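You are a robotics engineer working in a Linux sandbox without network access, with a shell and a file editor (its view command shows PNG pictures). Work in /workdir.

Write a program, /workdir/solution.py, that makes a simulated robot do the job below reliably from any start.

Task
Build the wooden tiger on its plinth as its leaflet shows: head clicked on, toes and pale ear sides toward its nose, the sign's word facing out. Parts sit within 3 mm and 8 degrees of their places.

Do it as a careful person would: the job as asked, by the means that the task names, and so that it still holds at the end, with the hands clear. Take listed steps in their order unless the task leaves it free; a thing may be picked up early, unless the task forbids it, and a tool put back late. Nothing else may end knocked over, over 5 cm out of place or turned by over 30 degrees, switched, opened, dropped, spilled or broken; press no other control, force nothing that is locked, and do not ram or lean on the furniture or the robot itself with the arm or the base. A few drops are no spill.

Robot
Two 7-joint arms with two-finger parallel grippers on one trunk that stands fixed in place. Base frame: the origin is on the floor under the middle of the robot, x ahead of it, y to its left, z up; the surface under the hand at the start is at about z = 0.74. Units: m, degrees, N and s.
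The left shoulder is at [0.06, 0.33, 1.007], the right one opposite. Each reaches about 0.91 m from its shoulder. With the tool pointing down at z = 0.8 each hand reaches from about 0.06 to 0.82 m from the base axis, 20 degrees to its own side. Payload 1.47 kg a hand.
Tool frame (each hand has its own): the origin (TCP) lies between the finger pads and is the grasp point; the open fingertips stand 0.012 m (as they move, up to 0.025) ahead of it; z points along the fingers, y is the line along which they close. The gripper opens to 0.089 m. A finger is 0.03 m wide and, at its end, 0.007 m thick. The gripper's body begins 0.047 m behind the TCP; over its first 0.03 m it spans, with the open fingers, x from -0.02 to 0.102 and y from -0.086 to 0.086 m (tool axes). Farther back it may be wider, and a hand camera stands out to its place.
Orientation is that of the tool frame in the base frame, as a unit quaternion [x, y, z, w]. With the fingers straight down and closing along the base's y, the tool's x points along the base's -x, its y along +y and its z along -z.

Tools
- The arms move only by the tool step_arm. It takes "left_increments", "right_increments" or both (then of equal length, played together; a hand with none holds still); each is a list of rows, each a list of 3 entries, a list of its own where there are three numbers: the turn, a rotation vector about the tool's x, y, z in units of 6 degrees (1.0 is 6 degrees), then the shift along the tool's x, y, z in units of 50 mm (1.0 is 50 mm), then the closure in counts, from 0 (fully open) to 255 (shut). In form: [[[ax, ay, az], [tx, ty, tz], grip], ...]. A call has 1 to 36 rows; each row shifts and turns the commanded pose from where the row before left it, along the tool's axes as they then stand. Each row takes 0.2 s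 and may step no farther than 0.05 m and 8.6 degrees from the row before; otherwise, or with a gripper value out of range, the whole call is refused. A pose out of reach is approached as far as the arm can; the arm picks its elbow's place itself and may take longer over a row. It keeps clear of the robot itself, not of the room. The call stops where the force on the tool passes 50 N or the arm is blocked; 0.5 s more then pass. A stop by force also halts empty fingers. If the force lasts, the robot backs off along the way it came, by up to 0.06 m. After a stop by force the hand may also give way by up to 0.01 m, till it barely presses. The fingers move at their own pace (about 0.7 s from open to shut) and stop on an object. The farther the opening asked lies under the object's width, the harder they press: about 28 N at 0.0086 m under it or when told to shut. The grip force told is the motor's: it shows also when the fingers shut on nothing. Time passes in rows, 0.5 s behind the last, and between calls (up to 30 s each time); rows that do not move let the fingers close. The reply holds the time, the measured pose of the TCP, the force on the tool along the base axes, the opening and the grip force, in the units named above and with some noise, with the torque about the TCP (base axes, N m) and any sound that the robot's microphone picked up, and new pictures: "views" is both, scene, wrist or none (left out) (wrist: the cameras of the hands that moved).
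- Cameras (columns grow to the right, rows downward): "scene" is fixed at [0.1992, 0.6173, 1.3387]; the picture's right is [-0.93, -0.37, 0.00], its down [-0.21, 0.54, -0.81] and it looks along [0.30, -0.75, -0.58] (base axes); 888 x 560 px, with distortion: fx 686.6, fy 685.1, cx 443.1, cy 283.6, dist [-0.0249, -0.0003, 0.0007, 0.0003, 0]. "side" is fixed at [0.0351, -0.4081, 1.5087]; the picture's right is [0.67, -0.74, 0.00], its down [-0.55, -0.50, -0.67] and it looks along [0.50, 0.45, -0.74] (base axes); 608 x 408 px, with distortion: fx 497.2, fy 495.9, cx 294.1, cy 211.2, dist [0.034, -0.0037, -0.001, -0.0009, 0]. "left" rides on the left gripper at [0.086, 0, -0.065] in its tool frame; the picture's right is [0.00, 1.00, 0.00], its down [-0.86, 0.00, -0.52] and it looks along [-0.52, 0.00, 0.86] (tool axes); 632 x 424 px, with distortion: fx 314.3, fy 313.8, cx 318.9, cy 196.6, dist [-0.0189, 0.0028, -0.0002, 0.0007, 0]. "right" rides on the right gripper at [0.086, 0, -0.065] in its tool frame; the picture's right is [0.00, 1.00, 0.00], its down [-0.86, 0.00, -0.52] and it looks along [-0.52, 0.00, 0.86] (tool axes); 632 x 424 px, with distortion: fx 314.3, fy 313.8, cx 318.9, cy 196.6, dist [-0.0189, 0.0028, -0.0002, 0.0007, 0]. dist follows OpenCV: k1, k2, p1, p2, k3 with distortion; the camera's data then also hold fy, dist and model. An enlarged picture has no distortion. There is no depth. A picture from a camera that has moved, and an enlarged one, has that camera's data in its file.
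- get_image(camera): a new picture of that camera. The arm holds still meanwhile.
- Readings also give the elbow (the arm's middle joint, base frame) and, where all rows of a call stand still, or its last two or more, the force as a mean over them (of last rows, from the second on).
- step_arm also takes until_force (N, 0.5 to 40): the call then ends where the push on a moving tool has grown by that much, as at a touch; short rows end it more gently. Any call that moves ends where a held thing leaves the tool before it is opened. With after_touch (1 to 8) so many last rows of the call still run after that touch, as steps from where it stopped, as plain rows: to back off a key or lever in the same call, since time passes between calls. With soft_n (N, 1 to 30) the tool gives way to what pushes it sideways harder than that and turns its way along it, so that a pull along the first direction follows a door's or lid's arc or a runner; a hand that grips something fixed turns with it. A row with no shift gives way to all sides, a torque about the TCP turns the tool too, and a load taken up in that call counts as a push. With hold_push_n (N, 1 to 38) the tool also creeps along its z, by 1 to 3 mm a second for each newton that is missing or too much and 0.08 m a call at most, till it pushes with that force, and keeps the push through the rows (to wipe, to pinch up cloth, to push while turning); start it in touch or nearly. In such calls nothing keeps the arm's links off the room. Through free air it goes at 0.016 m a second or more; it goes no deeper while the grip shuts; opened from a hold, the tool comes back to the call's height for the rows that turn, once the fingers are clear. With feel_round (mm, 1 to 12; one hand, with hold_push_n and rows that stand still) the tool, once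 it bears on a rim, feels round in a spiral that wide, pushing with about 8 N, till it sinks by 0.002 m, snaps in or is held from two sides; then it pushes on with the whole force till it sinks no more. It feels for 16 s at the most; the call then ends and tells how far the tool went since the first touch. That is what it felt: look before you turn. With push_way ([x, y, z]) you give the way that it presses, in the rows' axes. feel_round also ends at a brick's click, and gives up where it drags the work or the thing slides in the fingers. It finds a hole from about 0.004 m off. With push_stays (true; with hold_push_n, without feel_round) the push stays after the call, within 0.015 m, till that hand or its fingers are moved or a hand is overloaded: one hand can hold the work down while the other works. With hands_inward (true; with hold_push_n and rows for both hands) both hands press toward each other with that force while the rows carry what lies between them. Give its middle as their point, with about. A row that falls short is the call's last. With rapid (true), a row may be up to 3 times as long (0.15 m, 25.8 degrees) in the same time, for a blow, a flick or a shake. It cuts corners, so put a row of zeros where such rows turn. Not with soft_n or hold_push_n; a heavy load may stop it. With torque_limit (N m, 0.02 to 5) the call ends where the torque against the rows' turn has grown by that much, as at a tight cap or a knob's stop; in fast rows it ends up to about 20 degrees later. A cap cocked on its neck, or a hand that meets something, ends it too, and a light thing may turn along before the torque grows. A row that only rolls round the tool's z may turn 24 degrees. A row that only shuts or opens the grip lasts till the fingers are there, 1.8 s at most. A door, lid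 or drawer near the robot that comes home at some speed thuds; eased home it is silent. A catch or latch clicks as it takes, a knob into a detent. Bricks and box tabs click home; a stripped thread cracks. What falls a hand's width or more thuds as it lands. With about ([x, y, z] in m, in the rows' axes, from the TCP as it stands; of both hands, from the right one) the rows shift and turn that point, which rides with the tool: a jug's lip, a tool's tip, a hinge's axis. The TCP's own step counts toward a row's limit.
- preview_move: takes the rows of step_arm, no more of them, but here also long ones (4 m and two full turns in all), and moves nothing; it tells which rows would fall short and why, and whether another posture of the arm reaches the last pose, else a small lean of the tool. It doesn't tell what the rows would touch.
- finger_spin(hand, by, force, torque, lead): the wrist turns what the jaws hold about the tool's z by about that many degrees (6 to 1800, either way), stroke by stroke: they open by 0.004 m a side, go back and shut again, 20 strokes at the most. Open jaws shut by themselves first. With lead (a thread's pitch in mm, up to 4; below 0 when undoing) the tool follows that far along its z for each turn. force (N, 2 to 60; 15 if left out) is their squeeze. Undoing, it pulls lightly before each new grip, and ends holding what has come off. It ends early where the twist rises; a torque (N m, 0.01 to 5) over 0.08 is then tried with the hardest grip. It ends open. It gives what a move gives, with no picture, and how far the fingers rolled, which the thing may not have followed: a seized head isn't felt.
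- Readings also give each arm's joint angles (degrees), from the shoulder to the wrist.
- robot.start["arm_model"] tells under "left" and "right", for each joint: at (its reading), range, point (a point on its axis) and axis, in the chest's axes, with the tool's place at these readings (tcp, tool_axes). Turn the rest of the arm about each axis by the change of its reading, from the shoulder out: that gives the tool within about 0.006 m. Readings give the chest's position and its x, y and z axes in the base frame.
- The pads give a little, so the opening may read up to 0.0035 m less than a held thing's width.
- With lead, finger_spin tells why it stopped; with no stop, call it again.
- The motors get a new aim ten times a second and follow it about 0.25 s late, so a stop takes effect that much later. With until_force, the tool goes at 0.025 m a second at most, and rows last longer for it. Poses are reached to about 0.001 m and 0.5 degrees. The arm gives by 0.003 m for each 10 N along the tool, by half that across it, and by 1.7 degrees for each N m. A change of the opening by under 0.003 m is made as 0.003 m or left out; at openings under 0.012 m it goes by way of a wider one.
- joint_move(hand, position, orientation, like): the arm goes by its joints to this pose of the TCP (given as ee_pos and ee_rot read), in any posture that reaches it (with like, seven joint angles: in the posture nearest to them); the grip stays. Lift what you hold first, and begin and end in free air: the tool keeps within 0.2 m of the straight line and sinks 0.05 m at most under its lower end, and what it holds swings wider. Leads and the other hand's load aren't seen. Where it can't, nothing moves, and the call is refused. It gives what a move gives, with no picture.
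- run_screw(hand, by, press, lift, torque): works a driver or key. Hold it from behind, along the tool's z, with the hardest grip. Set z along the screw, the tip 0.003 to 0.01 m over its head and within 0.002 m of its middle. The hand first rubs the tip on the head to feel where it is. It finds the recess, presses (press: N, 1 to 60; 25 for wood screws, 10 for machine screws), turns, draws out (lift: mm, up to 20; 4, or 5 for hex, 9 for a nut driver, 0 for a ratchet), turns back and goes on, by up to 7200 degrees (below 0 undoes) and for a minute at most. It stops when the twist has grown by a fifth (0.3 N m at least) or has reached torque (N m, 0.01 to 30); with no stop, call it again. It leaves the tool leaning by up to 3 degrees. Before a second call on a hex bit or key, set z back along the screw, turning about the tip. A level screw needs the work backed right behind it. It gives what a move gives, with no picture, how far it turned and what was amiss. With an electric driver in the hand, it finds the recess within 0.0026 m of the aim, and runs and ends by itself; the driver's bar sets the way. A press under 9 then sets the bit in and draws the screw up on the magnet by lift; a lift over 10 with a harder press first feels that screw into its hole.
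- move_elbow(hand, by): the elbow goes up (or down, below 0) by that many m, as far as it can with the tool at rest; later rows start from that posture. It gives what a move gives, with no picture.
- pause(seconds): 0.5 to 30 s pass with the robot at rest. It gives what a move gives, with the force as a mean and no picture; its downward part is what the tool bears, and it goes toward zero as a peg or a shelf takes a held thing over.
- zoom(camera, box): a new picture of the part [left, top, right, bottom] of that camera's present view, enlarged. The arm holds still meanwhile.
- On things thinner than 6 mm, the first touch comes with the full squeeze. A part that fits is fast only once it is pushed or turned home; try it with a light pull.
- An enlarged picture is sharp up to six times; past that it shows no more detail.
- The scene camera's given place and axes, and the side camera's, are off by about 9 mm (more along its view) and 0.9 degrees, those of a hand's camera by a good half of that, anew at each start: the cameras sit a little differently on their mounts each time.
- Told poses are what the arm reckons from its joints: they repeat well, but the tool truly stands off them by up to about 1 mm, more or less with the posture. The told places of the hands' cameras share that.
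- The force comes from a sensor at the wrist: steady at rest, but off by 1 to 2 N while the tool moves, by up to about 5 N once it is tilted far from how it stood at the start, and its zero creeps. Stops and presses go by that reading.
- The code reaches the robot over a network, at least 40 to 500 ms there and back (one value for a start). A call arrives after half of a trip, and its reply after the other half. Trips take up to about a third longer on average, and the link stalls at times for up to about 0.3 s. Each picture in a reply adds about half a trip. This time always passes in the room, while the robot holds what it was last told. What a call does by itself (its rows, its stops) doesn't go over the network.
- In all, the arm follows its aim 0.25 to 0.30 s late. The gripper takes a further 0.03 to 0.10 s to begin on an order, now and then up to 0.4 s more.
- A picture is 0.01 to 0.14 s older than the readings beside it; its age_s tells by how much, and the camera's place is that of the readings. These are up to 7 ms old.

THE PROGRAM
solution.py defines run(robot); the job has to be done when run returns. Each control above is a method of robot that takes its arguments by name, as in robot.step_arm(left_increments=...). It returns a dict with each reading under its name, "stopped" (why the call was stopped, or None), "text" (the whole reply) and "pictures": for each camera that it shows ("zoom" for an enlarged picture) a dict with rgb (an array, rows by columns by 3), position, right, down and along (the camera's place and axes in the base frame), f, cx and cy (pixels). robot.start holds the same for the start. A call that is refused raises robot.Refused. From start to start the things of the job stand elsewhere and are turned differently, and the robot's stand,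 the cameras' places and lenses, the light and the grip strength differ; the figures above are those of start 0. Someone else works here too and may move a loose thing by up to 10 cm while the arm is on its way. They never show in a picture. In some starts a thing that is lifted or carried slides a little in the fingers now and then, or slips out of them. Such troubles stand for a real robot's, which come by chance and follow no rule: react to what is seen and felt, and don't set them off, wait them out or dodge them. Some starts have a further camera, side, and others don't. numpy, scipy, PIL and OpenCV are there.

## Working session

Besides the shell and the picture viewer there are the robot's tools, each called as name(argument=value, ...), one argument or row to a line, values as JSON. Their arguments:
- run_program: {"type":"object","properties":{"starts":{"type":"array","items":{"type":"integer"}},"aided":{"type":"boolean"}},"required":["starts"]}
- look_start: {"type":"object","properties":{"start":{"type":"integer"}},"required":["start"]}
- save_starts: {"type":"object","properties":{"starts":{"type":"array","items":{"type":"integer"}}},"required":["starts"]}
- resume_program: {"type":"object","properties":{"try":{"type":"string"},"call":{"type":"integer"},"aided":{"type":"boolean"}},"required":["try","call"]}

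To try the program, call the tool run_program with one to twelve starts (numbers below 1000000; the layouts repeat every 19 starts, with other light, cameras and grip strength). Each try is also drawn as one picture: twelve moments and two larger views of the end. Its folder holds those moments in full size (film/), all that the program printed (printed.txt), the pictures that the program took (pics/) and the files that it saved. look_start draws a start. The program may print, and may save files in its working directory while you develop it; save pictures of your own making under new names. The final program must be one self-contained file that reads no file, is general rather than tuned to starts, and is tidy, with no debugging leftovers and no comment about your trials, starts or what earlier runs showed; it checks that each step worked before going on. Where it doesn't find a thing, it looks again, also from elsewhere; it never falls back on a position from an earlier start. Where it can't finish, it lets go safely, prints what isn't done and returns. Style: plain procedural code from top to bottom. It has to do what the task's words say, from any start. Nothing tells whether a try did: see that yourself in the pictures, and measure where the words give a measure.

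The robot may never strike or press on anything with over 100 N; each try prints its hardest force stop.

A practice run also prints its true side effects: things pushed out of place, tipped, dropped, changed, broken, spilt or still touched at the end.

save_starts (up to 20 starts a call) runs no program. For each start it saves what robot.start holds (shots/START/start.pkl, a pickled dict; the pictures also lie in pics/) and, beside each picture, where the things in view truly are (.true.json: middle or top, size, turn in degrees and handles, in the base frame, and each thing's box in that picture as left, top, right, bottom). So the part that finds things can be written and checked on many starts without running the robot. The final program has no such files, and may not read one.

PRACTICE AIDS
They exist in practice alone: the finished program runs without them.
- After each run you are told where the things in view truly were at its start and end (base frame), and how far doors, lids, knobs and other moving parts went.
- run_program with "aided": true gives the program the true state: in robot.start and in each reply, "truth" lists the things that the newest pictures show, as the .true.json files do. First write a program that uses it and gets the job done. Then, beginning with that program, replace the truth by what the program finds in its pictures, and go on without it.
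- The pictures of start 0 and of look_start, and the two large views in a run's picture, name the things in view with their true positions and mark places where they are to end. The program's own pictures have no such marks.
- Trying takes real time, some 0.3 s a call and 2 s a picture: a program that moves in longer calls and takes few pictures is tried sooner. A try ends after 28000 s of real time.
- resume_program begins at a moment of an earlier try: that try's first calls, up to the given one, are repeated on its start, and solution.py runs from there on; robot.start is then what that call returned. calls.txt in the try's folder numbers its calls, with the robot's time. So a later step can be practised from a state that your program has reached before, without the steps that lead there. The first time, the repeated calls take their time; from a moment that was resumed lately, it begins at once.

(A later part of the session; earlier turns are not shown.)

run_program(
  starts=[7,9,11,12,15,18],
)

```text
start 7: the program ran to its end; ended at 1738 s after 789 calls; force stops 0; side effects: none; picture: runs/017_start7/film.png
truly, at the start (base frame, m): tiger plinth middle [0.368, -0.071, 0.751], turned 86.0 degrees; front leg middle [0.443, 0.078, 0.774], turned 16.0 degrees; front leg middle [0.524, 0.128, 0.774], turned -147.0 degrees; hind leg middle [0.382, 0.252, 0.774], turned 6.0 degrees; hind leg middle [0.373, 0.138, 0.774], turned 162.0 degrees; tiger body middle [0.558, 0.254, 0.779], turned 152.0 degrees; neck ruff middle [0.348, -0.27, 0.747], turned 95.0 degrees; tiger ear middle [0.525, -0.113, 0.763], turned -80.0 degrees; tiger ear middle [0.534, -0.162, 0.763], turned -80.0 degrees; tiger tail middle [0.52, -0.27, 0.747],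 turned -85.0 degrees; name sign middle [0.483, -0.176, 0.761], turned -80.0 degrees; tiger head middle [0.493, -0.01, 0.763], turned -122.0 degrees; long rose stem middle [0.556, -0.388, 0.832], turned -90.0 degrees; short rose stem middle [0.495, -0.39, 0.812], turned -90.0 degrees; leaf sprig middle [0.435, -0.39, 0.795], turned -90.0 degrees; long rose stem middle [0.556, -0.448, 0.832], turned -90.0 degrees
truly, at the end (base frame, m): tiger plinth middle [0.368, -0.071, 0.751], turned 86.0 degrees; front leg middle [0.367, -0.126, 0.788], turned 86.0 degrees; front leg middle [0.333, -0.124, 0.788], turned 86.0 degrees; hind leg middle [0.374, -0.03, 0.788], turned 86.0 degrees; hind leg middle [0.34, -0.027, 0.788], turned 86.0 degrees; tiger body middle [0.354, -0.068, 0.851], turned 86.0 degrees; neck ruff middle [0.351, -0.116, 0.871], turned -176.0 degrees; tiger ear middle [0.336, -0.111, 0.931], turned 84.0 degrees; tiger ear middle [0.367, -0.113, 0.931], turned 85.0 degrees; tiger tail middle [0.359, -0.002, 0.896], turned 86.0 degrees; name sign middle [0.408, -0.074, 0.771], turned 86.0 degrees; tiger head middle [0.35, -0.123, 0.902], turned 85.0 degrees; leaf sprig middle [0.375, -0.39, 0.795], turned -90.0 degrees; leaf sprig middle [0.435, -0.45, 0.795], turned -90.0 degrees; leaf sprig middle [0.435, -0.39, 0.795], turned -90.0 degrees; short rose stem middle [0.495, -0.39, 0.812], turned -90.0 degrees
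truly, parts that move: light switch rocker turns from -7 (shut) to 7 (open) degrees: 7 at the start, 7 to 7 on the way, 7 at the end
[140] Taking stock, since the front leg was dropped.
[324] Taking stock, since the body was dropped.
[484] Taking stock, since the ruff was dropped.
[643] Taking stock, since the tail slipped out of the fingers.
[644] Taking stock, since the right arm was stopped: stopped in row 1 (right hand): the held thing left the tool; th
[789] The tiger is built.
built 11 calls 789 cpu 606

start 9: the program ran to its end; ended at 1551 s after 918 calls; force stops 0; side effects: none; picture: runs/017_start9/film.png
truly, at the start (base frame, m): tiger plinth middle [0.438, 0.012, 0.751], turned -90.0 degrees; front leg middle [0.393, 0.175, 0.774], turned -105.0 degrees; front leg middle [0.333, 0.005, 0.774], turned -83.0 degrees; hind leg middle [0.3, 0.234, 0.774], turned -1.0 degrees; hind leg middle [0.54, 0.035, 0.774], turned -143.0 degrees; tiger body middle [0.482, 0.256, 0.779], turned -6.0 degrees; neck ruff middle [0.623, -0.203, 0.747], turned -86.0 degrees; tiger ear middle [0.521, -0.157, 0.763], turned -82.0 degrees; tiger ear middle [0.527, -0.206, 0.763], turned -82.0 degrees; tiger tail middle [0.548, -0.055, 0.748], turned -18.0 degrees; name sign middle [0.475, -0.218, 0.761], turned -82.0 degrees; tiger head middle [0.32, -0.088, 0.763], turned -76.0 degrees; long rose stem middle [0.555, -0.389, 0.832], turned -90.0 degrees; short rose stem middle [0.495, -0.39, 0.812], turned -90.0 degrees; parts stand middle [0.503, -0.215, 0.748], turned -82.0 degrees; leaf sprig middle [0.435, -0.39, 0.795], turned -90.0 degrees
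truly, at the end (base frame, m): tiger plinth middle [0.439, 0.012, 0.751], turned -90.0 degrees; front leg middle [0.436, 0.069, 0.788], turned -90.0 degrees; front leg middle [0.471, 0.069, 0.788], turned -90.0 degrees; hind leg middle [0.436, -0.029, 0.788], turned -89.0 degrees; hind leg middle [0.471, -0.029, 0.788], turned -90.0 degrees; tiger body middle [0.454, 0.012, 0.851], turned -89.0 degrees; neck ruff middle [0.453, 0.061, 0.871], turned 70.0 degrees; tiger ear middle [0.469, 0.056, 0.931], turned -89.0 degrees; tiger ear middle [0.438, 0.056, 0.931], turned -88.0 degrees; tiger tail middle [0.455, -0.054, 0.896], turned -89.0 degrees; name sign middle [0.398, 0.011, 0.771], turned -90.0 degrees; tiger head middle [0.453, 0.067, 0.902], turned -89.0 degrees; leaf sprig middle [0.375, -0.39, 0.795], turned -90.0 degrees; leaf sprig middle [0.435, -0.45, 0.795], turned -90.0 degrees; leaf sprig middle [0.435, -0.39, 0.795], turned -90.0 degrees; short rose stem middle [0.495, -0.45, 0.812], turned -90.0 degrees
[168] Taking stock, since the body is not where it was.
[263] Taking stock, since the ruff was dropped.
[376] Taking stock, since the head was dropped.
[817] Taking stock, since the sign was dropped.
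[918] The tiger is built.
built 11 calls 918 cpu 323

start 11: the program did not end by itself; ended at 553 s after 325 calls; force stops 0; side effects: none; picture: runs/017_start11/film.png
truly, at the start (base frame, m): tiger plinth middle [0.477, 0.067, 0.751], turned -159.0 degrees; front leg middle [0.368, 0.2, 0.774], turned 67.0 degrees; front leg middle [0.376, 0.288, 0.774], turned 61.0 degrees; hind leg middle [0.319, 0.172, 0.774], turned 89.0 degrees; hind leg middle [0.267, 0.325, 0.774], turned -50.0 degrees; tiger body middle [0.492, 0.296, 0.779], turned -57.0 degrees; neck ruff middle [0.28, 0.052, 0.747], turned -30.0 degrees; tiger ear middle [0.468, -0.085, 0.763], turned -89.0 degrees; tiger ear middle [0.469, -0.135, 0.763], turned -89.0 degrees; tiger tail middle [0.558, -0.153, 0.747], turned -130.0 degrees; name sign middle [0.416, -0.142, 0.761], turned -89.0 degrees; tiger head middle [0.282, -0.048, 0.763], turned 16.0 degrees; parts stand middle [0.444, -0.141, 0.748], turned -89.0 degrees; long rose stem middle [0.505, -0.338, 0.832], turned -90.0 degrees; short rose stem middle [0.445, -0.34, 0.812], turned -90.0 degrees; leaf sprig middle [0.385, -0.34, 0.795], turned -90.0 degrees
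truly, at the end (base frame, m): tiger plinth middle [0.477, 0.068, 0.751], turned -159.0 degrees; front leg middle [0.529, 0.09, 0.788], turned -159.0 degrees; front leg middle [0.54, 0.058, 0.788], turned -159.0 degrees; hind leg middle [0.451, 0.023, 0.788], turned -159.0 degrees; hind leg middle [0.438, 0.054, 0.788], turned -159.0 degrees; tiger body middle [0.483, 0.054, 0.851], turned -159.0 degrees; neck ruff middle [0.527, 0.071, 0.871], turned 44.0 degrees; tiger ear middle [0.468, -0.085, 0.763], turned -89.0 degrees; tiger ear middle [0.469, -0.135, 0.763], turned -89.0 degrees; tiger tail middle [0.558, -0.153, 0.747], turned -130.0 degrees; name sign middle [0.416, -0.142, 0.761], turned -89.0 degrees; tiger head middle [0.454, 0.163, 0.763], turned -160.0 degrees; parts stand middle [0.444, -0.141, 0.748], turned -89.0 degrees; tiger leaflet middle [0.714, 0.038, 0.873], turned -89.0 degrees; long rose stem middle [0.505, -0.338, 0.832], turned -90.0 degrees; short rose stem middle [0.445, -0.34, 0.812], turned -90.0 degrees
truly, parts that move: light switch rocker turns from -7 (shut) to 7 (open) degrees: 7 at the start, 7 to 7 on the way, 7 at the end
[63] Taking stock, since the front leg was dropped.
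[289] Taking stock, since the head was dropped.

start 12: the program ran to its end; ended at 930 s after 436 calls; force stops 0; side effects: wt ruff on the floor; picture: runs/017_start12/film.png
truly, at the start (base frame, m): tiger plinth middle [0.464, 0.014, 0.751], turned 121.0 degrees; front leg middle [0.295, 0.208, 0.774], turned 67.0 degrees; front leg middle [0.453, 0.168, 0.774], turned 171.0 degrees; hind leg middle [0.357, -0.156, 0.774], turned 32.0 degrees; hind leg middle [0.392, 0.188, 0.774], turned 39.0 degrees; tiger body middle [0.485, 0.274, 0.779], turned -75.0 degrees; neck ruff middle [0.295, 0.126, 0.747], turned 162.0 degrees; tiger ear middle [0.48, -0.145, 0.763], turned -82.0 degrees; tiger ear middle [0.487, -0.195, 0.763], turned -82.0 degrees; tiger tail middle [0.276, -0.2, 0.748], turned 118.0 degrees; name sign middle [0.435, -0.207, 0.761], turned -82.0 degrees; tiger head middle [0.272, -0.03, 0.763], turned 129.0 degrees; long rose stem middle [0.506, -0.388, 0.832], turned -90.0 degrees; short rose stem middle [0.445, -0.39, 0.812], turned -90.0 degrees; leaf sprig middle [0.385, -0.39, 0.795], turned -90.0 degrees; leaf sprig middle [0.325, -0.39, 0.795], turned -90.0 degrees
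truly, at the end (base frame, m): tiger plinth middle [0.464, 0.014, 0.751], turned 121.0 degrees; front leg middle [0.495, -0.034, 0.788], turned 121.0 degrees; front leg middle [0.466, -0.051, 0.788], turned 121.0 degrees; hind leg middle [0.416, 0.033, 0.788], turned 121.0 degrees; hind leg middle [0.445, 0.05, 0.788], turned 120.0 degrees; tiger body middle [0.452, 0.005, 0.851], turned 121.0 degrees; neck ruff middle [0.344, 0.639, 0.007], turned 33.0 degrees; tiger ear middle [0.48, -0.145, 0.763], turned -82.0 degrees; tiger ear middle [0.487, -0.195, 0.763], turned -82.0 degrees; tiger tail middle [0.276, -0.2, 0.748], turned 118.0 degrees; name sign middle [0.435, -0.207, 0.761], turned -82.0 degrees; tiger head middle [0.272, -0.03, 0.763], turned 129.0 degrees; leaf sprig middle [0.325, -0.39, 0.795], turned -90.0 degrees; leaf sprig middle [0.385, -0.45, 0.795], turned -90.0 degrees; leaf sprig middle [0.385, -0.39, 0.795], turned -90.0 degrees; short rose stem middle [0.445, -0.45, 0.812], turned -90.0 degrees
truly, parts that move: light switch rocker turns from -7 (shut) to 7 (open) degrees: 7 at the start, 7 to 7 on the way, 7 at the end
[247] Taking stock, since the ruff was dropped.
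[436] Not put on: ruff, head, ear, ear, tail, sign.
built 5 calls 436 cpu 281

start 15: the program did not end by itself; ended at 825 s after 495 calls; force stops 0; side effects: none; picture: runs/017_start15/film.png
truly, at the start (base frame, m): tiger plinth middle [0.531, 0.064, 0.751], turned -40.0 degrees; front leg middle [0.362, 0.098, 0.774], turned 17.0 degrees; front leg middle [0.407, 0.324, 0.774], turned 77.0 degrees; hind leg middle [0.414, 0.232, 0.774], turned 153.0 degrees; hind leg middle [0.489, 0.33, 0.774], turned 28.0 degrees; tiger body middle [0.617, 0.28, 0.779], turned -111.0 degrees; neck ruff middle [0.459, -0.144, 0.747], turned -37.0 degrees; tiger ear middle [0.638, -0.096, 0.763], turned -95.0 degrees; tiger ear middle [0.633, -0.145, 0.763], turned -95.0 degrees; tiger tail middle [0.495, -0.239, 0.747], turned 16.0 degrees; name sign middle [0.58, -0.146, 0.761], turned -95.0 degrees; tiger head middle [0.372, -0.19, 0.763], turned 82.0 degrees; leaf sprig middle [0.425, -0.34, 0.795], turned -90.0 degrees; leaf sprig middle [0.485, -0.34, 0.795], turned -90.0 degrees; short rose stem middle [0.545, -0.34, 0.812], turned -90.0 degrees; long rose stem middle [0.605, -0.338, 0.832], turned -90.0 degrees
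truly, at the end (base frame, m): tiger plinth middle [0.531, 0.064, 0.751], turned -40.0 degrees; front leg middle [0.487, 0.098, 0.788], turned -40.0 degrees; front leg middle [0.509, 0.124, 0.788], turned -39.0 degrees; hind leg middle [0.583, 0.062, 0.788], turned -41.0 degrees; hind leg middle [0.562, 0.036, 0.788], turned -40.0 degrees; tiger body middle [0.541, 0.076, 0.851], turned -40.0 degrees; neck ruff middle [0.504, 0.108, 0.871], turned 162.0 degrees; tiger ear middle [0.638, -0.096, 0.763], turned -95.0 degrees; tiger ear middle [0.633, -0.145, 0.763], turned -95.0 degrees; tiger tail middle [0.495, -0.239, 0.747], turned 16.0 degrees; name sign middle [0.58, -0.146, 0.761], turned -95.0 degrees; tiger head middle [0.376, -0.191, 0.763], turned 81.0 degrees; tiger leaflet middle [0.801, 0.07, 0.873], turned -87.0 degrees; parts stand middle [0.608, -0.148, 0.748], turned -95.0 degrees
[64] Taking stock, since the front leg was dropped.
[194] Taking stock, since the hind leg slipped out of the fingers.
[460] Taking stock, since the head was dropped.
[461] Taking stock, since the right arm was stopped: stopped in row 3 (right hand): the held thing left the tool; th

start 18: the program ran to its end; ended at 1311 s after 512 calls; force stops 0; side effects: wt leg1 on the floor; picture: runs/017_start18/film.png
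truly, at the start (base frame, m): tiger plinth middle [0.363, 0.079, 0.751], turned -58.0 degrees; front leg middle [0.505, 0.035, 0.774], turned 37.0 degrees; front leg middle [0.548, 0.341, 0.774], turned 142.0 degrees; hind leg middle [0.506, 0.179, 0.774], turned 125.0 degrees; hind leg middle [0.508, 0.242, 0.774], turned 158.0 degrees; tiger body middle [0.582, 0.091, 0.779], turned 101.0 degrees; neck ruff middle [0.383, -0.168, 0.747], turned 146.0 degrees; tiger ear middle [0.552, -0.136, 0.763], turned -103.0 degrees; tiger ear middle [0.541, -0.185, 0.763], turned -103.0 degrees; tiger tail middle [0.54, -0.042, 0.748], turned 89.0 degrees; name sign middle [0.488, -0.178, 0.761], turned -103.0 degrees; tiger head middle [0.37, -0.261, 0.763], turned 99.0 degrees; long rose stem middle [0.555, -0.338, 0.832], turned -90.0 degrees; short rose stem middle [0.495, -0.34, 0.812], turned -90.0 degrees; leaf sprig middle [0.435, -0.34, 0.795], turned -90.0 degrees; parts stand middle [0.515, -0.185, 0.748], turned -103.0 degrees
truly, at the end (base frame, m): tiger plinth middle [0.363, 0.079, 0.751], turned -58.0 degrees; front leg middle [0.36, 0.144, 0.788], turned -58.0 degrees; front leg middle [0.711, 0.443, 0.011], turned -22.0 degrees; hind leg middle [0.506, 0.179, 0.774], turned 125.0 degrees; hind leg middle [0.508, 0.242, 0.774], turned 158.0 degrees; tiger body middle [0.583, 0.091, 0.779], turned 101.0 degrees; neck ruff middle [0.383, -0.168, 0.747], turned 146.0 degrees; tiger ear middle [0.552, -0.136, 0.763], turned -103.0 degrees; tiger ear middle [0.541, -0.185, 0.763], turned -103.0 degrees; tiger tail middle [0.539, -0.046, 0.748], turned 107.0 degrees; name sign middle [0.488, -0.178, 0.761], turned -103.0 degrees; tiger head middle [0.37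, -0.261, 0.763], turned 99.0 degrees; leaf sprig middle [0.375, -0.34, 0.795], turned -90.0 degrees; leaf sprig middle [0.435, -0.4, 0.795], turned -90.0 degrees; moss block middle [0.335, -0.59, 0.758], turned -90.0 degrees; leaf sprig middle [0.435, -0.34, 0.795], turned -90.0 degrees
truly, parts that move: light switch rocker turns from -7 (shut) to 7 (open) degrees: 7 at the start, 7 to 7 on the way, 7 at the end
[65] Taking stock, since the front leg was dropped.
[124] Taking stock, since the front leg slipped out of the fingers.
[512] Not put on: front leg, hind leg, hind leg, body, ruff, head, ear, ear, tail, sign.
built 1 calls 512 cpu 516
```

```bash
cd /workdir; free -m; ls runs/017_start11 runs/017_start15; for s in 11 15; do tail -3 runs/017_start$s/printed.txt; tail -4 runs/017_start$s/calls.txt | cut -c1-200; done; dmesg 2>/dev/null | tail -5; cat /sys/fs/cgroup/memory.max /sys/fs/cgroup/memory.events 2>/dev/null
```

```text
               total        used        free      shared  buff/cache   available
Mem:            3984         303        3744          13         121        3680
Swap:              0           0           0
runs/017_start11:
calls.txt
film
film.png
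pics
printed.txt
solution.py

runs/017_start15:
calls.txt
film
film.png
pics
printed.txt
solution.py
[63] Taking stock, since the front leg was dropped.
[289] Taking stock, since the head was dropped.
322 548.9 s zoom
323 551.9 s joint_move
324 552.0 s zoom
325 552.6 s zoom
[194] Taking stock, since the hind leg slipped out of the fingers.
[460] Taking stock, since the head was dropped.
[461] Taking stock, since the right arm was stopped: stopped in row 3 (right hand): the held thing left the tool; th
492 821.9 s joint_move
493 822.0 s zoom
494 824.9 s joint_move
495 825.1 s zoom
```

```bash
cd /workdir; grep -v "^\S* \S*     [lr] " runs/017_start18/log.txt | awk -F'[][ ]' '$2>=55' | grep -v confirm | cut -c1-190 | head -50; echo; grep -v "^\S* \S*     [lr] " runs/017_start12/log.txt | awk -F'[][ ]' '$2>=235' | grep -v confirm | cut -c1-190 | head -14
```

```text
[55 125s]   measure front leg [24] (-0.5 -0.2 1.0)(-0.4 0.2 -0.6) 0.96 729 
[58 129s]   measure front leg [24, 25] (-0.2 -0.1 0.1)(-0.1 0.0 0.0) 0.95 646 
[60 131s]   gap 21.3 of 21.6
[63 135s] DROP front leg 0.1 (491 46 839)
[65 138s] PRINT Taking stock, since the front leg was dropped.
[111 221s] search (493 -11 755) r 58 [46, 47] True ['front leg 0.81', 'front leg 0.88'] [('front leg', '(491 -15 751)', '(0.00 1.00 -0.03)')]
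[111 221s]   plan front leg 6.6 cpu 10
[111 221s]   plan front leg 0.0 cpu 1
[113 255s] take left front leg (6 -0 64) slant 0 cost 0.0
[116 258s]   measure front leg [48] (-0.9 -0.6 -0.2)(-0.0 0.1 -0.2) 0.90 727 
[119 262s]   measure front leg [48, 49] (-0.0 0.0 0.1)(-0.0 0.0 -0.0) 0.94 641 
[121 266s]   gap 21.3 of 21.6
[124 270s] STOP joint_move stopped (left hand): the held thing left the tool; the commanded pose is now the measured one None ['(541 345 895)', '(250 -500 1150)']
[124 270s] PRINT Taking stock, since the front leg slipped out of the fingers.
[167 340s] search (526 -141 762) r 60 [70] False ['front leg 0.52'] []
[169 349s] search (506 -229 762) r 60 [71] False ['front leg 0.55'] []
[171 359s] search (340 119 760) r 60 [72] False ['front leg 0.38'] []
[173 366s] search (389 43 760) r 60 [73] False ['front leg 0.42'] []
[175 375s] identify front leg [74] 23 (687 -81 773) yaw 179 0.23 548 rival front leg 0.23 602 rejected
[176 375s] identify front leg [75] 13 (680 -46 773) yaw 179 0.18 568 rival front leg 0.20 621 rejected
[177 375s] identify front leg [76] 23 (683 85 773) yaw 107 0.36 752 rival front leg 0.32 692 rejected
[204 438s] search (844 -139 774) r 44 [87] False ['front leg 0.40'] []
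[211 460s] search (276 -24 775) r 40 [88, 89] False ['front leg 0.69', 'front leg 0.35'] []
[215 478s] search (568 -306 776) r 28 [90] False ['front leg 0.50'] []
[217 485s] search (490 -306 774) r 25 [91] False ['front leg 0.53'] []
[219 491s] search (526 -140 762) r 60 [92] False ['front leg 0.52'] []
[221 499s] search (506 -228 762) r 60 [93] False ['front leg 0.41'] []
[225 515s] search (340 118 761) r 60 [94, 95] False ['front leg 0.66', 'front leg -0.10'] []
[227 535s] search (388 42 760) r 60 [96] False ['front leg 0.51'] []
[229 543s] identify front leg [97] 23 (677 -92 773) yaw 89 0.23 550 rival front leg 0.24 601 rejected
[230 543s] identify front leg [98] 19 (677 -54 773) yaw -95 0.19 629 rival front leg 0.18 611 rejected
[232 547s] identify front leg [99] 23 (685 83 773) yaw 109 0.38 603 rival front leg 0.33 612 rejected
[262 612s] search (258 51 766) r 70 [110, 111] False ['front leg 0.64', 'front leg 0.36'] []
[266 638s] search (635 57 826) r 70 [112, 113] False ['front leg 0.75', 'front leg 0.38'] []
[268 656s] search (694 295 769) r 38 [114] False ['front leg 0.54'] []
[272 668s] search (572 -306 775) r 30 [115] False ['front leg 0.48'] []
[274 675s] search (525 -140 764) r 60 [116] False ['front leg -0.10'] []
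[276 682s] search (506 -228 763) r 60 [117] False ['front leg 0.40'] []
[280 698s] search (338 117 760) r 60 [118, 119] False ['front leg 0.64', 'front leg 0.46'] []
[282 711s] search (387 41 761) r 60 [120] False ['front leg 0.65'] []
[284 718s] identify front leg [121] 23 (687 -81 773) yaw 178 0.21 540 rival front leg 0.24 595 rejected
[285 718s] identify front leg [122] 21 (680 -46 773) yaw 179 0.18 568 rival front leg 0.19 602 rejected
[286 718s] identify front leg [123] 23 (683 85 773) yaw 107 0.34 728 rival front leg 0.30 710 rejected
[286 718s]   plan front leg 6.7 cpu 6
[286 718s] take right front leg (0 16 16) slant 0 cost 2.2
[289 732s]   measure front leg [124] (0.4 -0.1 0.3)(0.1 0.2 -0.1) 0.97 512 
[292 736s]   measure front leg [124, 125] (0.0 -0.1 -0.1)(-0.2 -0.1 0.0) 0.96 566 
[294 738s]   gap 36.0 of 36.0
[296 740s]   in hand [126] (0.1 0.1 -0.2)(0.2 -0.3 -0.1) 0.85
[296 740s] PASS right

[237 358s]   measure ruff [63] (-0.2 1.4 -1.2)(0.3 -0.3 -0.1) 0.95 635 
[240 362s]   measure ruff [63, 64] (-0.3 -0.5 -1.3)(-0.7 0.5 0.9) 0.94 733 
[242 365s]   gap 47.3 of 48.8
[245 370s] DROP ruff 0.4 (367 84 903)
[247 372s] PRINT Taking stock, since the ruff was dropped.
[290 458s] search (511 -33 886) r 70 [81, 82] False ['ruff 0.76', 'ruff 0.48'] []
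[293 474s] search (471 360 745) r 31 [83] False ['ruff 0.44'] []
[296 483s] search (456 -157 762) r 60 [84] False ['ruff -0.10'] []
[300 499s] search (468 -246 761) r 60 [85, 86] False ['ruff 0.61', 'ruff 0.41'] []
[304 522s] search (486 -27 761) r 60 [87, 88] False ['ruff 0.68', 'ruff 0.00'] []
[306 539s] search (440 51 761) r 60 [89] False ['ruff 0.00'] []
[308 550s] identify ruff [90] 22 (723 93 747) yaw 145 0.26 519  rejected
[309 550s] identify ruff [91] 23 (704 23 747) yaw 82 0.26 524  rejected
[341 626s] search (693 -434 761) r 62 [102, 103] False ['ruff 0.81', 'ruff 0.44'] []
```

```bash
cd /workdir; export OMP_NUM_THREADS=1; cat dev/dropdata.py | head -30; cat dev/drop.py | head -40; for r in runs/01[3-7]_start*/log.txt; do grep -H -E "DROP [a-z]|held thing left|search.* True|PRINT" $r | sed -E 's/.*runs\///; s/\/log.txt//; s/stopped \(.*measured one//; s/search.*\] \[\(/FOUND /' | grep -v "PRINT" | cut -c1-130; done
```

```text
import ast,re
def drop_cases(r):
    L=open(f'/workdir/runs/{r}/log.txt').read().split('\n')
    sv=[ast.literal_eval(l.split('SURVEY ')[1]) for l in L if 'SURVEY' in l][0]
    cs=[]
    for l in L:
        m=re.search(r'CLOSE (.*?) (\[.*?\]) (\[.*\])',l)
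        if m: cs.append((m[1],np.array(ast.literal_eval(m[2])),ast.literal_eval(m[3])))
    return sv,cs
DROPS=['013_start%d'%s for s in (1,2,5,6,13)]


def run(robot):
    begin(robot); take_stock()
    rng = np.random.default_rng(int(robot.start["left_ee_pos"][0] * 1e4) + int(part_called("plinth")["pose"][0, 3] * 1e3))
    stand, plinth = part_called("stand")["pose"], part_called("plinth")["pose"]
    P = lambda k: [p for p in state["parts"] if p["kind"] == k]
    jobs = [(P("sign")[0], None), (P("ear")[0], None), (P("ear")[1], apply(plinth, (rng.uniform(-.08, .08), rng.uniform(-.05, .05), 0))),
            (P("front leg")[0], apply(plinth, (-.07, rng.uniform(-.05, .05), 0))), (P("hind leg")[0], apply(plinth, (.08, rng.uniform(-.06, .06), 0))),
            (P("ruff")[0], apply(stand, (.075, rng.uniform(-.04, .04), 0))), (P("head")[0], None)]
    for part, to in jobs:
        try:
            rest = station(part["kind"], part["pose"], part)
            _, (hand, grasp) = cheapest(upright_grasps(part["kind"], part["pose"], HANDS), lambda o: rest(*o))[0]
            park(other(hand)); take(hand, part, grasp, Z)
            slide(hand, shifted(tool(hand), rng.uniform(.06, .11) * Z))
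            G = shifted(tool(hand), np.r_[rng.uniform(-.012, .012, 2), 0] if to is None else (to - tool(hand)[:3, 3]) * (1, 1, 0))
            G[:3, :3] = G[:3, :3] @ about(X, rng.uniform(-14, 14)) @ about(Y, rng.uniform(-14, 14))
            travel(hand, G); let_go(hand, Z)
        except (Mishap, IndexError) as e:
            note("drop failed", part["kind"], e); state["load"][hand] = None; set_fingers(hand, OPEN); slide(hand, raised(tool(hand), 1.0)); part["pose"] = None
    n = len(LOG["views"]); views = survey(0); map_clutter(views); note("SURVEY", list(range(n, len(LOG["views"]))))
    T = {(t["name"], tuple(np.round(t["centre"], 2))): t for v in LOG["views"][n:] for t in v["truth"]}
    names = {'front leg':'front leg','hind leg':'hind leg','neck ruff':'ruff','tiger head':'head','tiger ear':'ear','name sign':'sign'}
    for t in T.values():
        k = names.get(t["name"]); c = np.array(t["centre"])
        if k and not any(p["pose"] is not None and np.linalg.norm(middle_of(p["kind"], p["pose"]) - c) < .008 for p in state["parts"]):
            hand = "left" if c[1] > 0 else "right"; got = []
            for yaw in (0, 100, -100, 50, -50, 150):
                axes = downward(yaw); G = pose(c - apply(pose(axes=axes) @ CAMERA, about(X, 6) @ Z * .29), axes)
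                if len(got) < 2 and posture(hand, G) is not None and swing_clearance(hand, posture(hand, G), posture(hand, G), thinned(obstacles())) > .025:
                    try:
                        park(other(hand)); travel(hand, G); r = np.linalg.norm(np.diff(bounds(k), axis=0)) / 2 + .012
                        got.append(snap(hand, c + grid(*[(-r, r)] * 2, [0]))["n"])
                    except Mishap as e: note(e)
            note("CLOSE", k, c.tolist(), got)
015_start0:[138 252s] DROP hind leg 0.7 (568 38 895)
015_start0:[184 337s] search (530 -82 754) r 50 [60, 61] True 0.74 [('hind leg', '(544 -83 750)', '(0.93 -0.01 -0.36)')]
015_start0:[228 422s] DROP hind leg 0.7 (431 -14 840)
015_start0:[279 518s] search (454 -30 756) r 58 [92, 93] True 0.96 [('hind leg', '(457 -31 752)', '(0.00 -1.00 0.04)')]
015_start0:[352 651s] STOP joint_move  None ['(520 -12 901)', '(250 -501 1150)']
015_start0:[398 738s] search (842 67 767) r 48 [132] True 0.79 [('ruff', '(843 78 763)', '(0.66 0.10 0.75)')]
015_start0:[452 875s] search (557 45 760) r 70 [155, 156] True 0.80 [('body', '(581 4 786)', '(-0.30 -0.95 0.04)')]
015_start5:[196 368s] DROP ruff 0.1 (542 156 823)
015_start5:[238 456s] search (542 159 754) r 53 [77, 78] True 0.91 [('ruff', '(540 161 748)', '(-0.01 0.01 1.00)')]
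015_start5:[313 584s] DROP ear 0.1 (466 -100 847)
015_start5:[365 697s] search (451 -87 761) r 60 [115, 116] True 0.89 [('ear', '(467 -100 774)', '(0.00 -0.01 1.00)')]
015_start5:[476 892s] DROP tail 0.4 (451 -8 943)
015_start5:[519 990s] search (470 -15 751) r 64 [165, 166] True 0.89 [('tail', '(472 -11 747)', '(0.18 0.98 -0.07)')]
015_start5:[670 1255s]     r {} rel (152.7 -227.9 -38.7) F (-1.0 -0.8 1.0) (0.06 -0.20 -0.05) gap 0.0 (right hand): the held thing
015_start5:[709 1340s] search (622 -175 752) r 61 [223, 224] True 0.82 [('sign', '(625 -177 743)', '(-0.00 1.00 0.01)')]
016_start0:[124 238s] DROP hind leg 0.7 (544 82 835)
016_start0:[170 325s] FOUND 'hind leg', '(488 56 774)', '(-0.38 0.91 0.14)')]
016_start0:[208 404s] DROP hind leg 0.7 (519 106 860)
016_start0:[256 501s] FOUND 'hind leg', '(472 88 779)', '(-1.00 0.01 0.04)')]
016_start0:[480 887s] DROP ear 0.0 (599 -173 974)
016_start0:[527 990s] FOUND 'ear', '(611 -107 743)', '(1.00 0.01 0.01)')]
016_start0:[657 1221s] STOP joint_move  None ['(250 500 1150)', '(445 -145 806)']
016_start0:[698 1331s] FOUND 'ear', '(445 -145 742)', '(1.00 0.09 -0.03)')]
016_start8:[241 392s] DROP ruff 0.1 (335 -19 850)
016_start8:[285 485s] FOUND 'ruff', '(334 -18 747)', '(0.00 -0.02 1.00)')]
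016_start8:[334 599s] FOUND 'ruff', '(329 48 747)', '(0.01 -0.02 1.00)')]
016_start8:[408 735s] DROP ear 0.1 (540 -62 890)
016_start8:[450 817s] FOUND 'ear', '(544 -22 743)', '(0.99 0.09 -0.04)')]
017_start12:[245 370s] DROP ruff 0.4 (367 84 903)
017_start18:[63 135s] DROP front leg 0.1 (491 46 839)
017_start18:[111 221s] FOUND 'front leg', '(491 -15 751)', '(0.00 1.00 -0.03)')]
017_start18:[124 270s] STOP joint_move  None ['(541 345 895)', '(250 -500 1150)']
017_start7:[114 346s] FOUND 'ear', '(534 -162 762)', '(0.00 -0.13 0.99)')]
017_start7:[118 364s] FOUND 'sign', '(483 -176 760)', '(0.00 0.05 1.00)')]
017_start7:[126 406s] FOUND 'ear', '(526 -113 762)', '(0.01 0.08 1.00)')]
017_start7:[138 434s] DROP front leg 0.0 (442 77 836)
017_start7:[185 522s] FOUND 'front leg', '(508 89 758)', '(-1.00 -0.00 -0.02)')]
017_start7:[322 748s] DROP body 0.7 (357 -12 887)
017_start7:[367 838s] FOUND 'body', '(342 51 812)', '(-0.63 -0.01 0.78)')]
017_start7:[393 1056s] FOUND 'hind leg', '(329 -29 790)', '(0.06 -0.35 0.93)')]
017_start7:[482 1218s] DROP ruff 0.0 (347 -271 869)
017_start7:[523 1290s] FOUND 'ruff', '(350 -270 747)', '(0.01 0.00 1.00)')]
017_start7:[644 1493s]     r {} rel (113.1 -171.3 -103.3) F (-0.4 0.6 0.0) (-0.11 -0.05 0.00) gap 0.0 (right hand): the held thing
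017_start7:[683 1570s] FOUND 'tail', '(483 -287 746)', '(0.20 0.98 -0.08)')]
017_start9:[220 349s] FOUND 'body', '(546 298 780)', '(-0.00 0.00 1.00)')]
017_start9:[261 439s] DROP ruff 0.7 (564 -36 904)
017_start9:[304 533s] FOUND 'ruff', '(515 -51 757)', '(0.13 -0.49 0.86)')]
017_start9:[374 658s] DROP head 0.1 (335 -74 865)
017_start9:[416 736s] FOUND 'head', '(352 -81 771)', '(0.01 0.48 0.88)')]
017_start9:[815 1274s] DROP sign 0.7 (406 -50 998)
017_start9:[877 1462s] FOUND 'sign', '(405 -50 777)', '(0.00 0.00 1.00)')]
```

View /workdir/runs/017_start18/film.png

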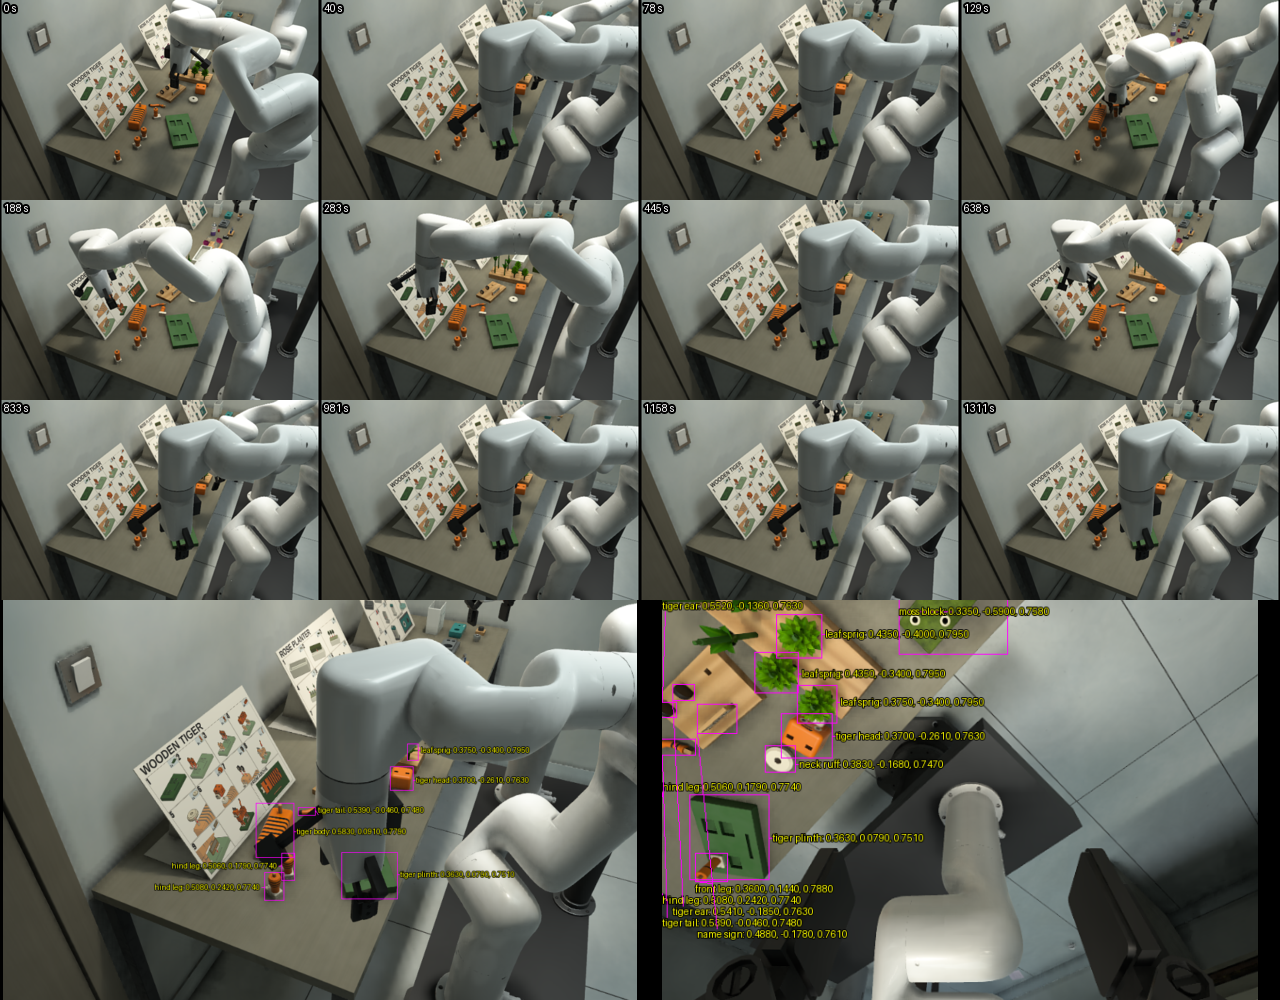

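```bash
cd /workdir; grep -v "^\S* \S*     [lr] " runs/017_start7/log.txt | awk -F'[][ ]' '$2<=128' | cut -c1-170 | head -40; grep -v "^\S* \S*     [lr] " runs/017_start9/log.txt | awk -F'[][ ]' '$2>=160 && $2<=225' | grep -v confirm| cut -c1-170 | head; grep -v "^\S* \S*     [lr] " runs/017_start9/log.txt | awk -F'[][ ]' '$2>=416 && $2<=810' | grep -E "take|PASS|pass|ASIDE|MOUNT|plan|pushed" | cut -c1-120 | head -50
```

```text
[0 0s] WILL DROP {0, 4, 5}
[20 33s] cameras True table 739.7
[22 38s]   confirm plinth None [10] (0.7 1.0 -0.9)(-0.1 0.6 -0.1) 0.98/938 
[24 41s] identify stand [11] 21 (512 -171 748) yaw 100 0.73 1031 rival stand 0.52 1049 OK
[25 41s] identify sign [12] 5 (539 -168 761) yaw 100 0.48 575 rival sign 0.32 890 rejected
[27 49s] identify ear [13] 5 (497 -229 762) yaw 100 0.00 151 rival ear 0.00 229 rejected
[29 50s] identify ear [14] 5 (491 -184 762) yaw 98 0.20 150 rival ear 0.14 237 rejected
[30 50s] identify tail [15] 9 (470 -139 786) yaw -161 0.12 436 rival tail 0.08 427 rejected
[33 57s] identify body [16] 19 (557 254 780) yaw 152 0.89 1549 rival body 0.71 1546 OK
[35 62s] identify head [17] 24 (493 -10 763) yaw -121 0.99 781 rival head 0.69 500 OK
[36 62s] identify hind leg [18] 39 (363 140 774) yaw -18 0.87 920 rival hind leg 0.83 967 OK
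[37 62s] identify front leg [19] 37 (443 77 774) yaw 16 0.92 544 rival front leg 0.74 599 OK
[39 71s] identify front leg [20] 38 (524 127 774) yaw -146 0.95 686 rival front leg 0.80 612 OK
[40 71s] identify hind leg [21] 23 (381 251 774) yaw 6 0.97 1136 rival hind leg 0.85 1221 OK
[43 82s] identify tail [22] 22 (521 -268 747) yaw -85 0.97 412 rival tail 0.42 211 OK
[45 92s] identify ruff [23] 23 (251 -423 747) yaw 22 0.11 543  rejected
[46 92s] identify ruff [24] 22 (347 -271 749) yaw -106 0.99 486  OK
[68 141s]   confirm plinth None [33] (0.2 -0.1 -1.1)(0.2 -0.5 0.0) 1.00/969 
[70 149s]   confirm stand None [34] (-1.5 -0.5 -0.6)(-0.1 -0.1 -0.1) 0.71/972 
[72 154s] identify sign [35] 5 (536 -163 761) yaw -80 0.07 438 rival sign 0.05 682 rejected
[74 156s] identify ear [36] 5 (495 -225 762) yaw -83 0.02 151 rival ear 0.04 231 rejected
[75 156s] identify ear [37] 5 (480 -177 762) yaw -78 0.10 146 rival ear 0.15 225 rejected
[83 189s] search (725 228 774) r 57 [38, 39, 40] False ['sign 0.64', 'ear 0.61', 'sign 0.47', 'ear 0.51'] []
[88 211s] search (739 -433 744) r 22 [41, 42] False ['sign 0.63', 'ear 0.50', 'sign 0.42'] []
[95 256s] search (503 362 748) r 33 [43, 44, 45] False ['sign 0.63', 'ear 0.72', 'sign 0.50', 'ear 0.35'] []
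[97 263s] search (456 364 756) r 42 [46] False ['sign 0.51', 'ear 0.52'] []
[103 292s] search (250 78 759) r 66 [47, 48, 49] False ['sign 0.58', 'ear 0.67', 'sign 0.22', 'ear 0.32'] []
[106 301s] search (716 356 745) r 20 [50] False ['sign 0.53', 'ear 0.36'] []
[114 346s] search (518 -215 761) r 60 [51, 52, 53] True ['sign 0.75', 'ear 0.75', 'sign 0.65', 'ear 0.77'] [('ear', '(534 -162 762)', '(0.00 -0.13 0.99)')]
[118 364s] search (518 -215 761) r 60 [54, 55] True ['sign 0.81', 'ear 0.63', 'sign 0.87'] [('sign', '(483 -176 760)', '(0.00 0.05 1.00)')]
[122 388s] search (518 -215 761) r 60 [56, 57] False ['ear 0.76', 'ear 0.47'] []
[126 406s] search (503 -127 761) r 60 [58, 59] True ['ear 0.90', 'ear 0.87'] [('ear', '(526 -113 762)', '(0.01 0.08 1.00)')]
[126 406s]   plan front leg 0.0 cpu 2
[126 406s]   plan front leg 0.0 cpu 1
[127 418s] take left front leg (6 -0 64) slant 0 cost 0.0
[161 244s]   measure hind leg [51] (0.5 -0.9 -0.7)(0.1 -0.2 0.3) 0.94 986 
[161 244s] MOUNTED 3 hind leg (0.9 0.5 -0.7)(0.2 0.1 0.3)
[161 244s]   plan body 0.4 cpu 1
[163 249s] take left body (-0 0 44) slant 0 cost 0.0
[166 252s]   measure body [52] (4.5 5.3 0.0)(-0.0 0.0 -9.2) 0.08 1041 x19
[168 256s] PRINT Taking stock, since the body is not where it was.
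[220 349s] search (536 297 760) r 70 [74, 75] True ['body 0.85', 'body 0.87'] [('body', '(546 298 780)', '(-0.00 0.00 1.00)')]
[220 349s]   plan body 0.5 cpu 0
[220 349s] take left body (-0 0 49) slant 0 cost 0.2
[223 375s]   measure body [76] (-0.3 -1.2 -0.5)(-0.1 0.2 0.1) 0.94 1023 
[416 736s]   plan head 2.4 cpu 2
[417 754s] take left head (-0 0 53) slant 29 cost 0.9
[440 783s]   pushed head (0.1 -0.1 8.8)(-0.1 -0.5 -0.1)
[452 805s] MOUNTED 6 head (0.6 1.4 -0.8)(-0.4 0.1 -0.1)
[452 805s]   plan ear 0.3 cpu 0
[452 805s]   plan ear 0.3 cpu 0
[453 808s] take right ear (0 0 44) slant 3 cost 0.2
[503 866s]   pushed ear (0.0 -0.3 14.7)(-0.1 0.3 0.0)
[571 945s]   pushed ear (-0.2 -0.7 14.4)(0.2 0.2 -0.0)
[610 989s]   pushed ear (-0.7 0.1 15.4)(0.0 0.0 0.2)
[679 1068s]   pushed ear (0.4 -0.8 15.3)(-0.3 0.1 0.1)
[680 1069s] SET ASIDE right
[688 1081s]   plan ear 0.3 cpu 0
[688 1081s]   plan ear 0.3 cpu 0
[688 1081s] take right ear (0 0 44) slant 3 cost 0.2
[725 1129s]   pushed ear (1.0 -0.3 1.9)(0.2 -0.6 -0.3)
[728 1131s] MOUNTED 7 ear (0.2 0.4 1.6)(0.0 -0.2 0.2)
[728 1131s]   plan ear 0.3 cpu 0
[730 1136s] take left ear (0 0 39) slant 1 cost 0.0
[755 1171s]   pushed ear (0.1 0.5 -0.7)(0.1 -0.0 -0.1)
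[758 1174s] MOUNTED 8 ear (-0.8 0.3 -0.4)(0.0 0.6 -0.0)
[758 1174s]   plan tail 6.1 cpu 12
[759 1188s] take right tail (4 21 13) slant 1 cost 0.5
[771 1202s] PASS right
[774 1212s] take left tail (17 0 81) slant 50 cost 0.0
[784 1223s]   passed True
[798 1244s]   pushed tail (-0.2 0.3 0.5)(-0.1 -0.3 -0.1)
[801 1246s] MOUNTED 9 tail (0.9 0.4 1.1)(0.1 2.7 0.4)
[801 1246s]   plan sign 3.5 cpu 3
[803 1255s] take right sign (0 -4 40) slant 14 cost 0.4
```

```bash
cd /workdir; export OMP_NUM_THREADS=1; cat runs/017_start9/log.txt | awk -F'[][ ]' '($2>=453 && $2<=520) || ($2>=680 && $2<=728)' | cut -c1-150 | head -70
```

```text
[453 808s] take right ear (0 0 44) slant 3 cost 0.2
[457 814s]   measure ear [147] (-0.8 -1.0 1.2)(-0.6 -0.3 -0.5) 0.85 276 
[460 818s]   measure ear [147, 148] (0.9 0.1 1.8)(-0.3 -0.2 -0.1) 0.83 268 
[462 820s]   gap 8.1 of 7.8
[466 825s]   in hand [149] (0.3 -0.1 0.8)(-0.5 1.6 -0.0) 0.93
[467 825s]   measure head [150] (-0.3 -1.1 -1.1)(-0.1 -0.2 0.3) 0.99 660 
[471 828s]   in hand [151] (2.4 -0.1 -4.2)(-0.3 3.3 0.1) 0.79
[472 828s]   measure head [152, 150] (-0.0 -0.2 -0.1)(-0.0 -0.0 -0.1) 0.99 660 
[472 828s] push ear home (468.4 56.1 952.9)
[477 835s]     r {'until_f': 4} rel (0.1 0.1 14.6) F (0.5 0.4 0.4) (0.05 0.02 -0.01) gap 0.0081 TOUCH 
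[482 841s]     r {'until_f': 4} rel (-0.3 -0.9 14.6) F (-0.3 -0.9 0.7) (0.11 0.01 -0.02) gap 0.0081 TOUCH 
[487 846s]     r {'until_f': 4} rel (0.5 1.5 14.9) F (-0.5 -0.7 0.6) (0.10 -0.04 -0.02) gap 0.0081 TOUCH 
[492 852s]     r {'until_f': 4} rel (0.9 -1.1 14.8) F (0.0 -0.8 0.4) (0.10 0.02 -0.01) gap 0.0081 TOUCH 
[494 856s]     r {'until_f': 4} rel (-0.5 0.4 14.7) F (0.0 -0.9 0.8) (0.12 0.06 -0.03) gap 0.0081 TOUCH 
[499 861s]     r {'until_f': 4} rel (0.2 0.4 14.6) F (-0.5 -0.7 0.9) (0.07 0.01 -0.01) gap 0.0081 TOUCH 
[503 866s]     r {'until_f': 4} rel (0.0 -0.3 14.7) F (-0.3 -0.5 0.4) (0.05 0.03 -0.02) gap 0.0081 TOUCH 
[503 866s]   pushed ear (0.0 -0.3 14.7)(-0.1 0.3 0.0)
[506 869s]   in hand [153] (-2.5 -0.1 4.3)(0.4 -3.2 1.2) 0.93
[507 869s]   measure head [154] (-0.4 0.2 -0.1)(0.1 0.1 0.1) 0.98 506 
[511 872s]   in hand [155] (2.6 0.0 -3.8)(-0.3 0.9 -0.8) 0.94
[512 872s]   measure head [156, 154] (0.1 -0.1 -0.1)(0.0 0.0 -0.1) 0.98 505 
[512 872s] push ear home (467.2 56.2 953.2)
[517 879s]     r {'until_f': 4} rel (-0.1 -0.1 14.2) F (0.4 0.1 0.4) (0.06 0.03 -0.01) gap 0.0081 TOUCH 
[680 1069s] SET ASIDE right
[683 1073s]   in hand [165] (-2.4 0.0 4.2)(0.3 -3.2 0.8) 0.97
[685 1078s]     r {'until_f': 4} rel (-105.9 -235.9 -169.4) F (0.3 -0.3 0.1) (0.05 0.03 0.00) gap 0.0081 TOUCH 
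[688 1081s]   measure ear [166] (-0.2 -0.4 0.8)(0.5 -0.5 1.6) 0.98 289 
[688 1081s]   plan ear 0.3 cpu 0
[688 1081s]   plan ear 0.3 cpu 0
[688 1081s] take right ear (0 0 44) slant 3 cost 0.2
[691 1085s]   measure ear [167] (0.0 -0.9 1.3)(-0.4 0.1 -0.3) 0.79 256 
[694 1090s]   measure ear [167, 168] (1.2 -0.2 2.3)(-1.7 -0.3 0.7) 0.92 270 
[696 1092s]   gap 8.1 of 7.8
[700 1096s]   in hand [169] (-0.5 0.2 0.4)(0.6 2.2 0.4) 0.92
[701 1096s]   measure head [170] (0.5 -1.2 0.2)(-0.0 -0.1 -0.2) 0.98 665 
[705 1100s]   in hand [171] (1.4 0.0 -2.1)(0.3 0.9 -0.3) 0.95
[706 1100s]   measure head [172, 170] (-0.0 0.1 0.0)(0.0 -0.0 0.0) 0.98 665 
[706 1100s] push ear home (468.9 56.7 955.4)
[709 1105s]     r {'until_f': 4} rel (0.5 0.2 12.7) F (-0.5 -0.6 1.4) (-0.01 0.02 0.00) gap 0.0081 TOUCH 
[714 1111s]     r {'until_f': 4} rel (0.4 -1.0 12.9) F (0.3 -0.4 0.6) (0.05 0.08 -0.02) gap 0.0081 TOUCH 
[719 1117s]     r {'until_f': 4} rel (0.4 1.5 12.9) F (0.0 -0.6 0.5) (0.05 0.08 -0.02) gap 0.0081 TOUCH 
[724 1126s]     r {'until_f': 4} rel (1.0 -0.2 2.1) F (0.6 -0.4 0.9) (0.08 0.05 -0.01) gap 0.0081 TOUCH 
[725 1129s]     r {'until_f': 8} rel (1.0 -0.3 1.9) F (0.0 0.0 1.2) (0.07 0.02 -0.02) gap 0.0081 TOUCH 
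[725 1129s]   pushed ear (1.0 -0.3 1.9)(0.2 -0.6 -0.3)
[728 1131s]   measure ear [173] (0.4 -0.2 1.6)(-0.2 -0.0 0.2) 0.98 249 
[728 1131s] MOUNTED 7 ear (0.2 0.4 1.6)(0.0 -0.2 0.2)
[728 1131s]   plan ear 0.3 cpu 0
```

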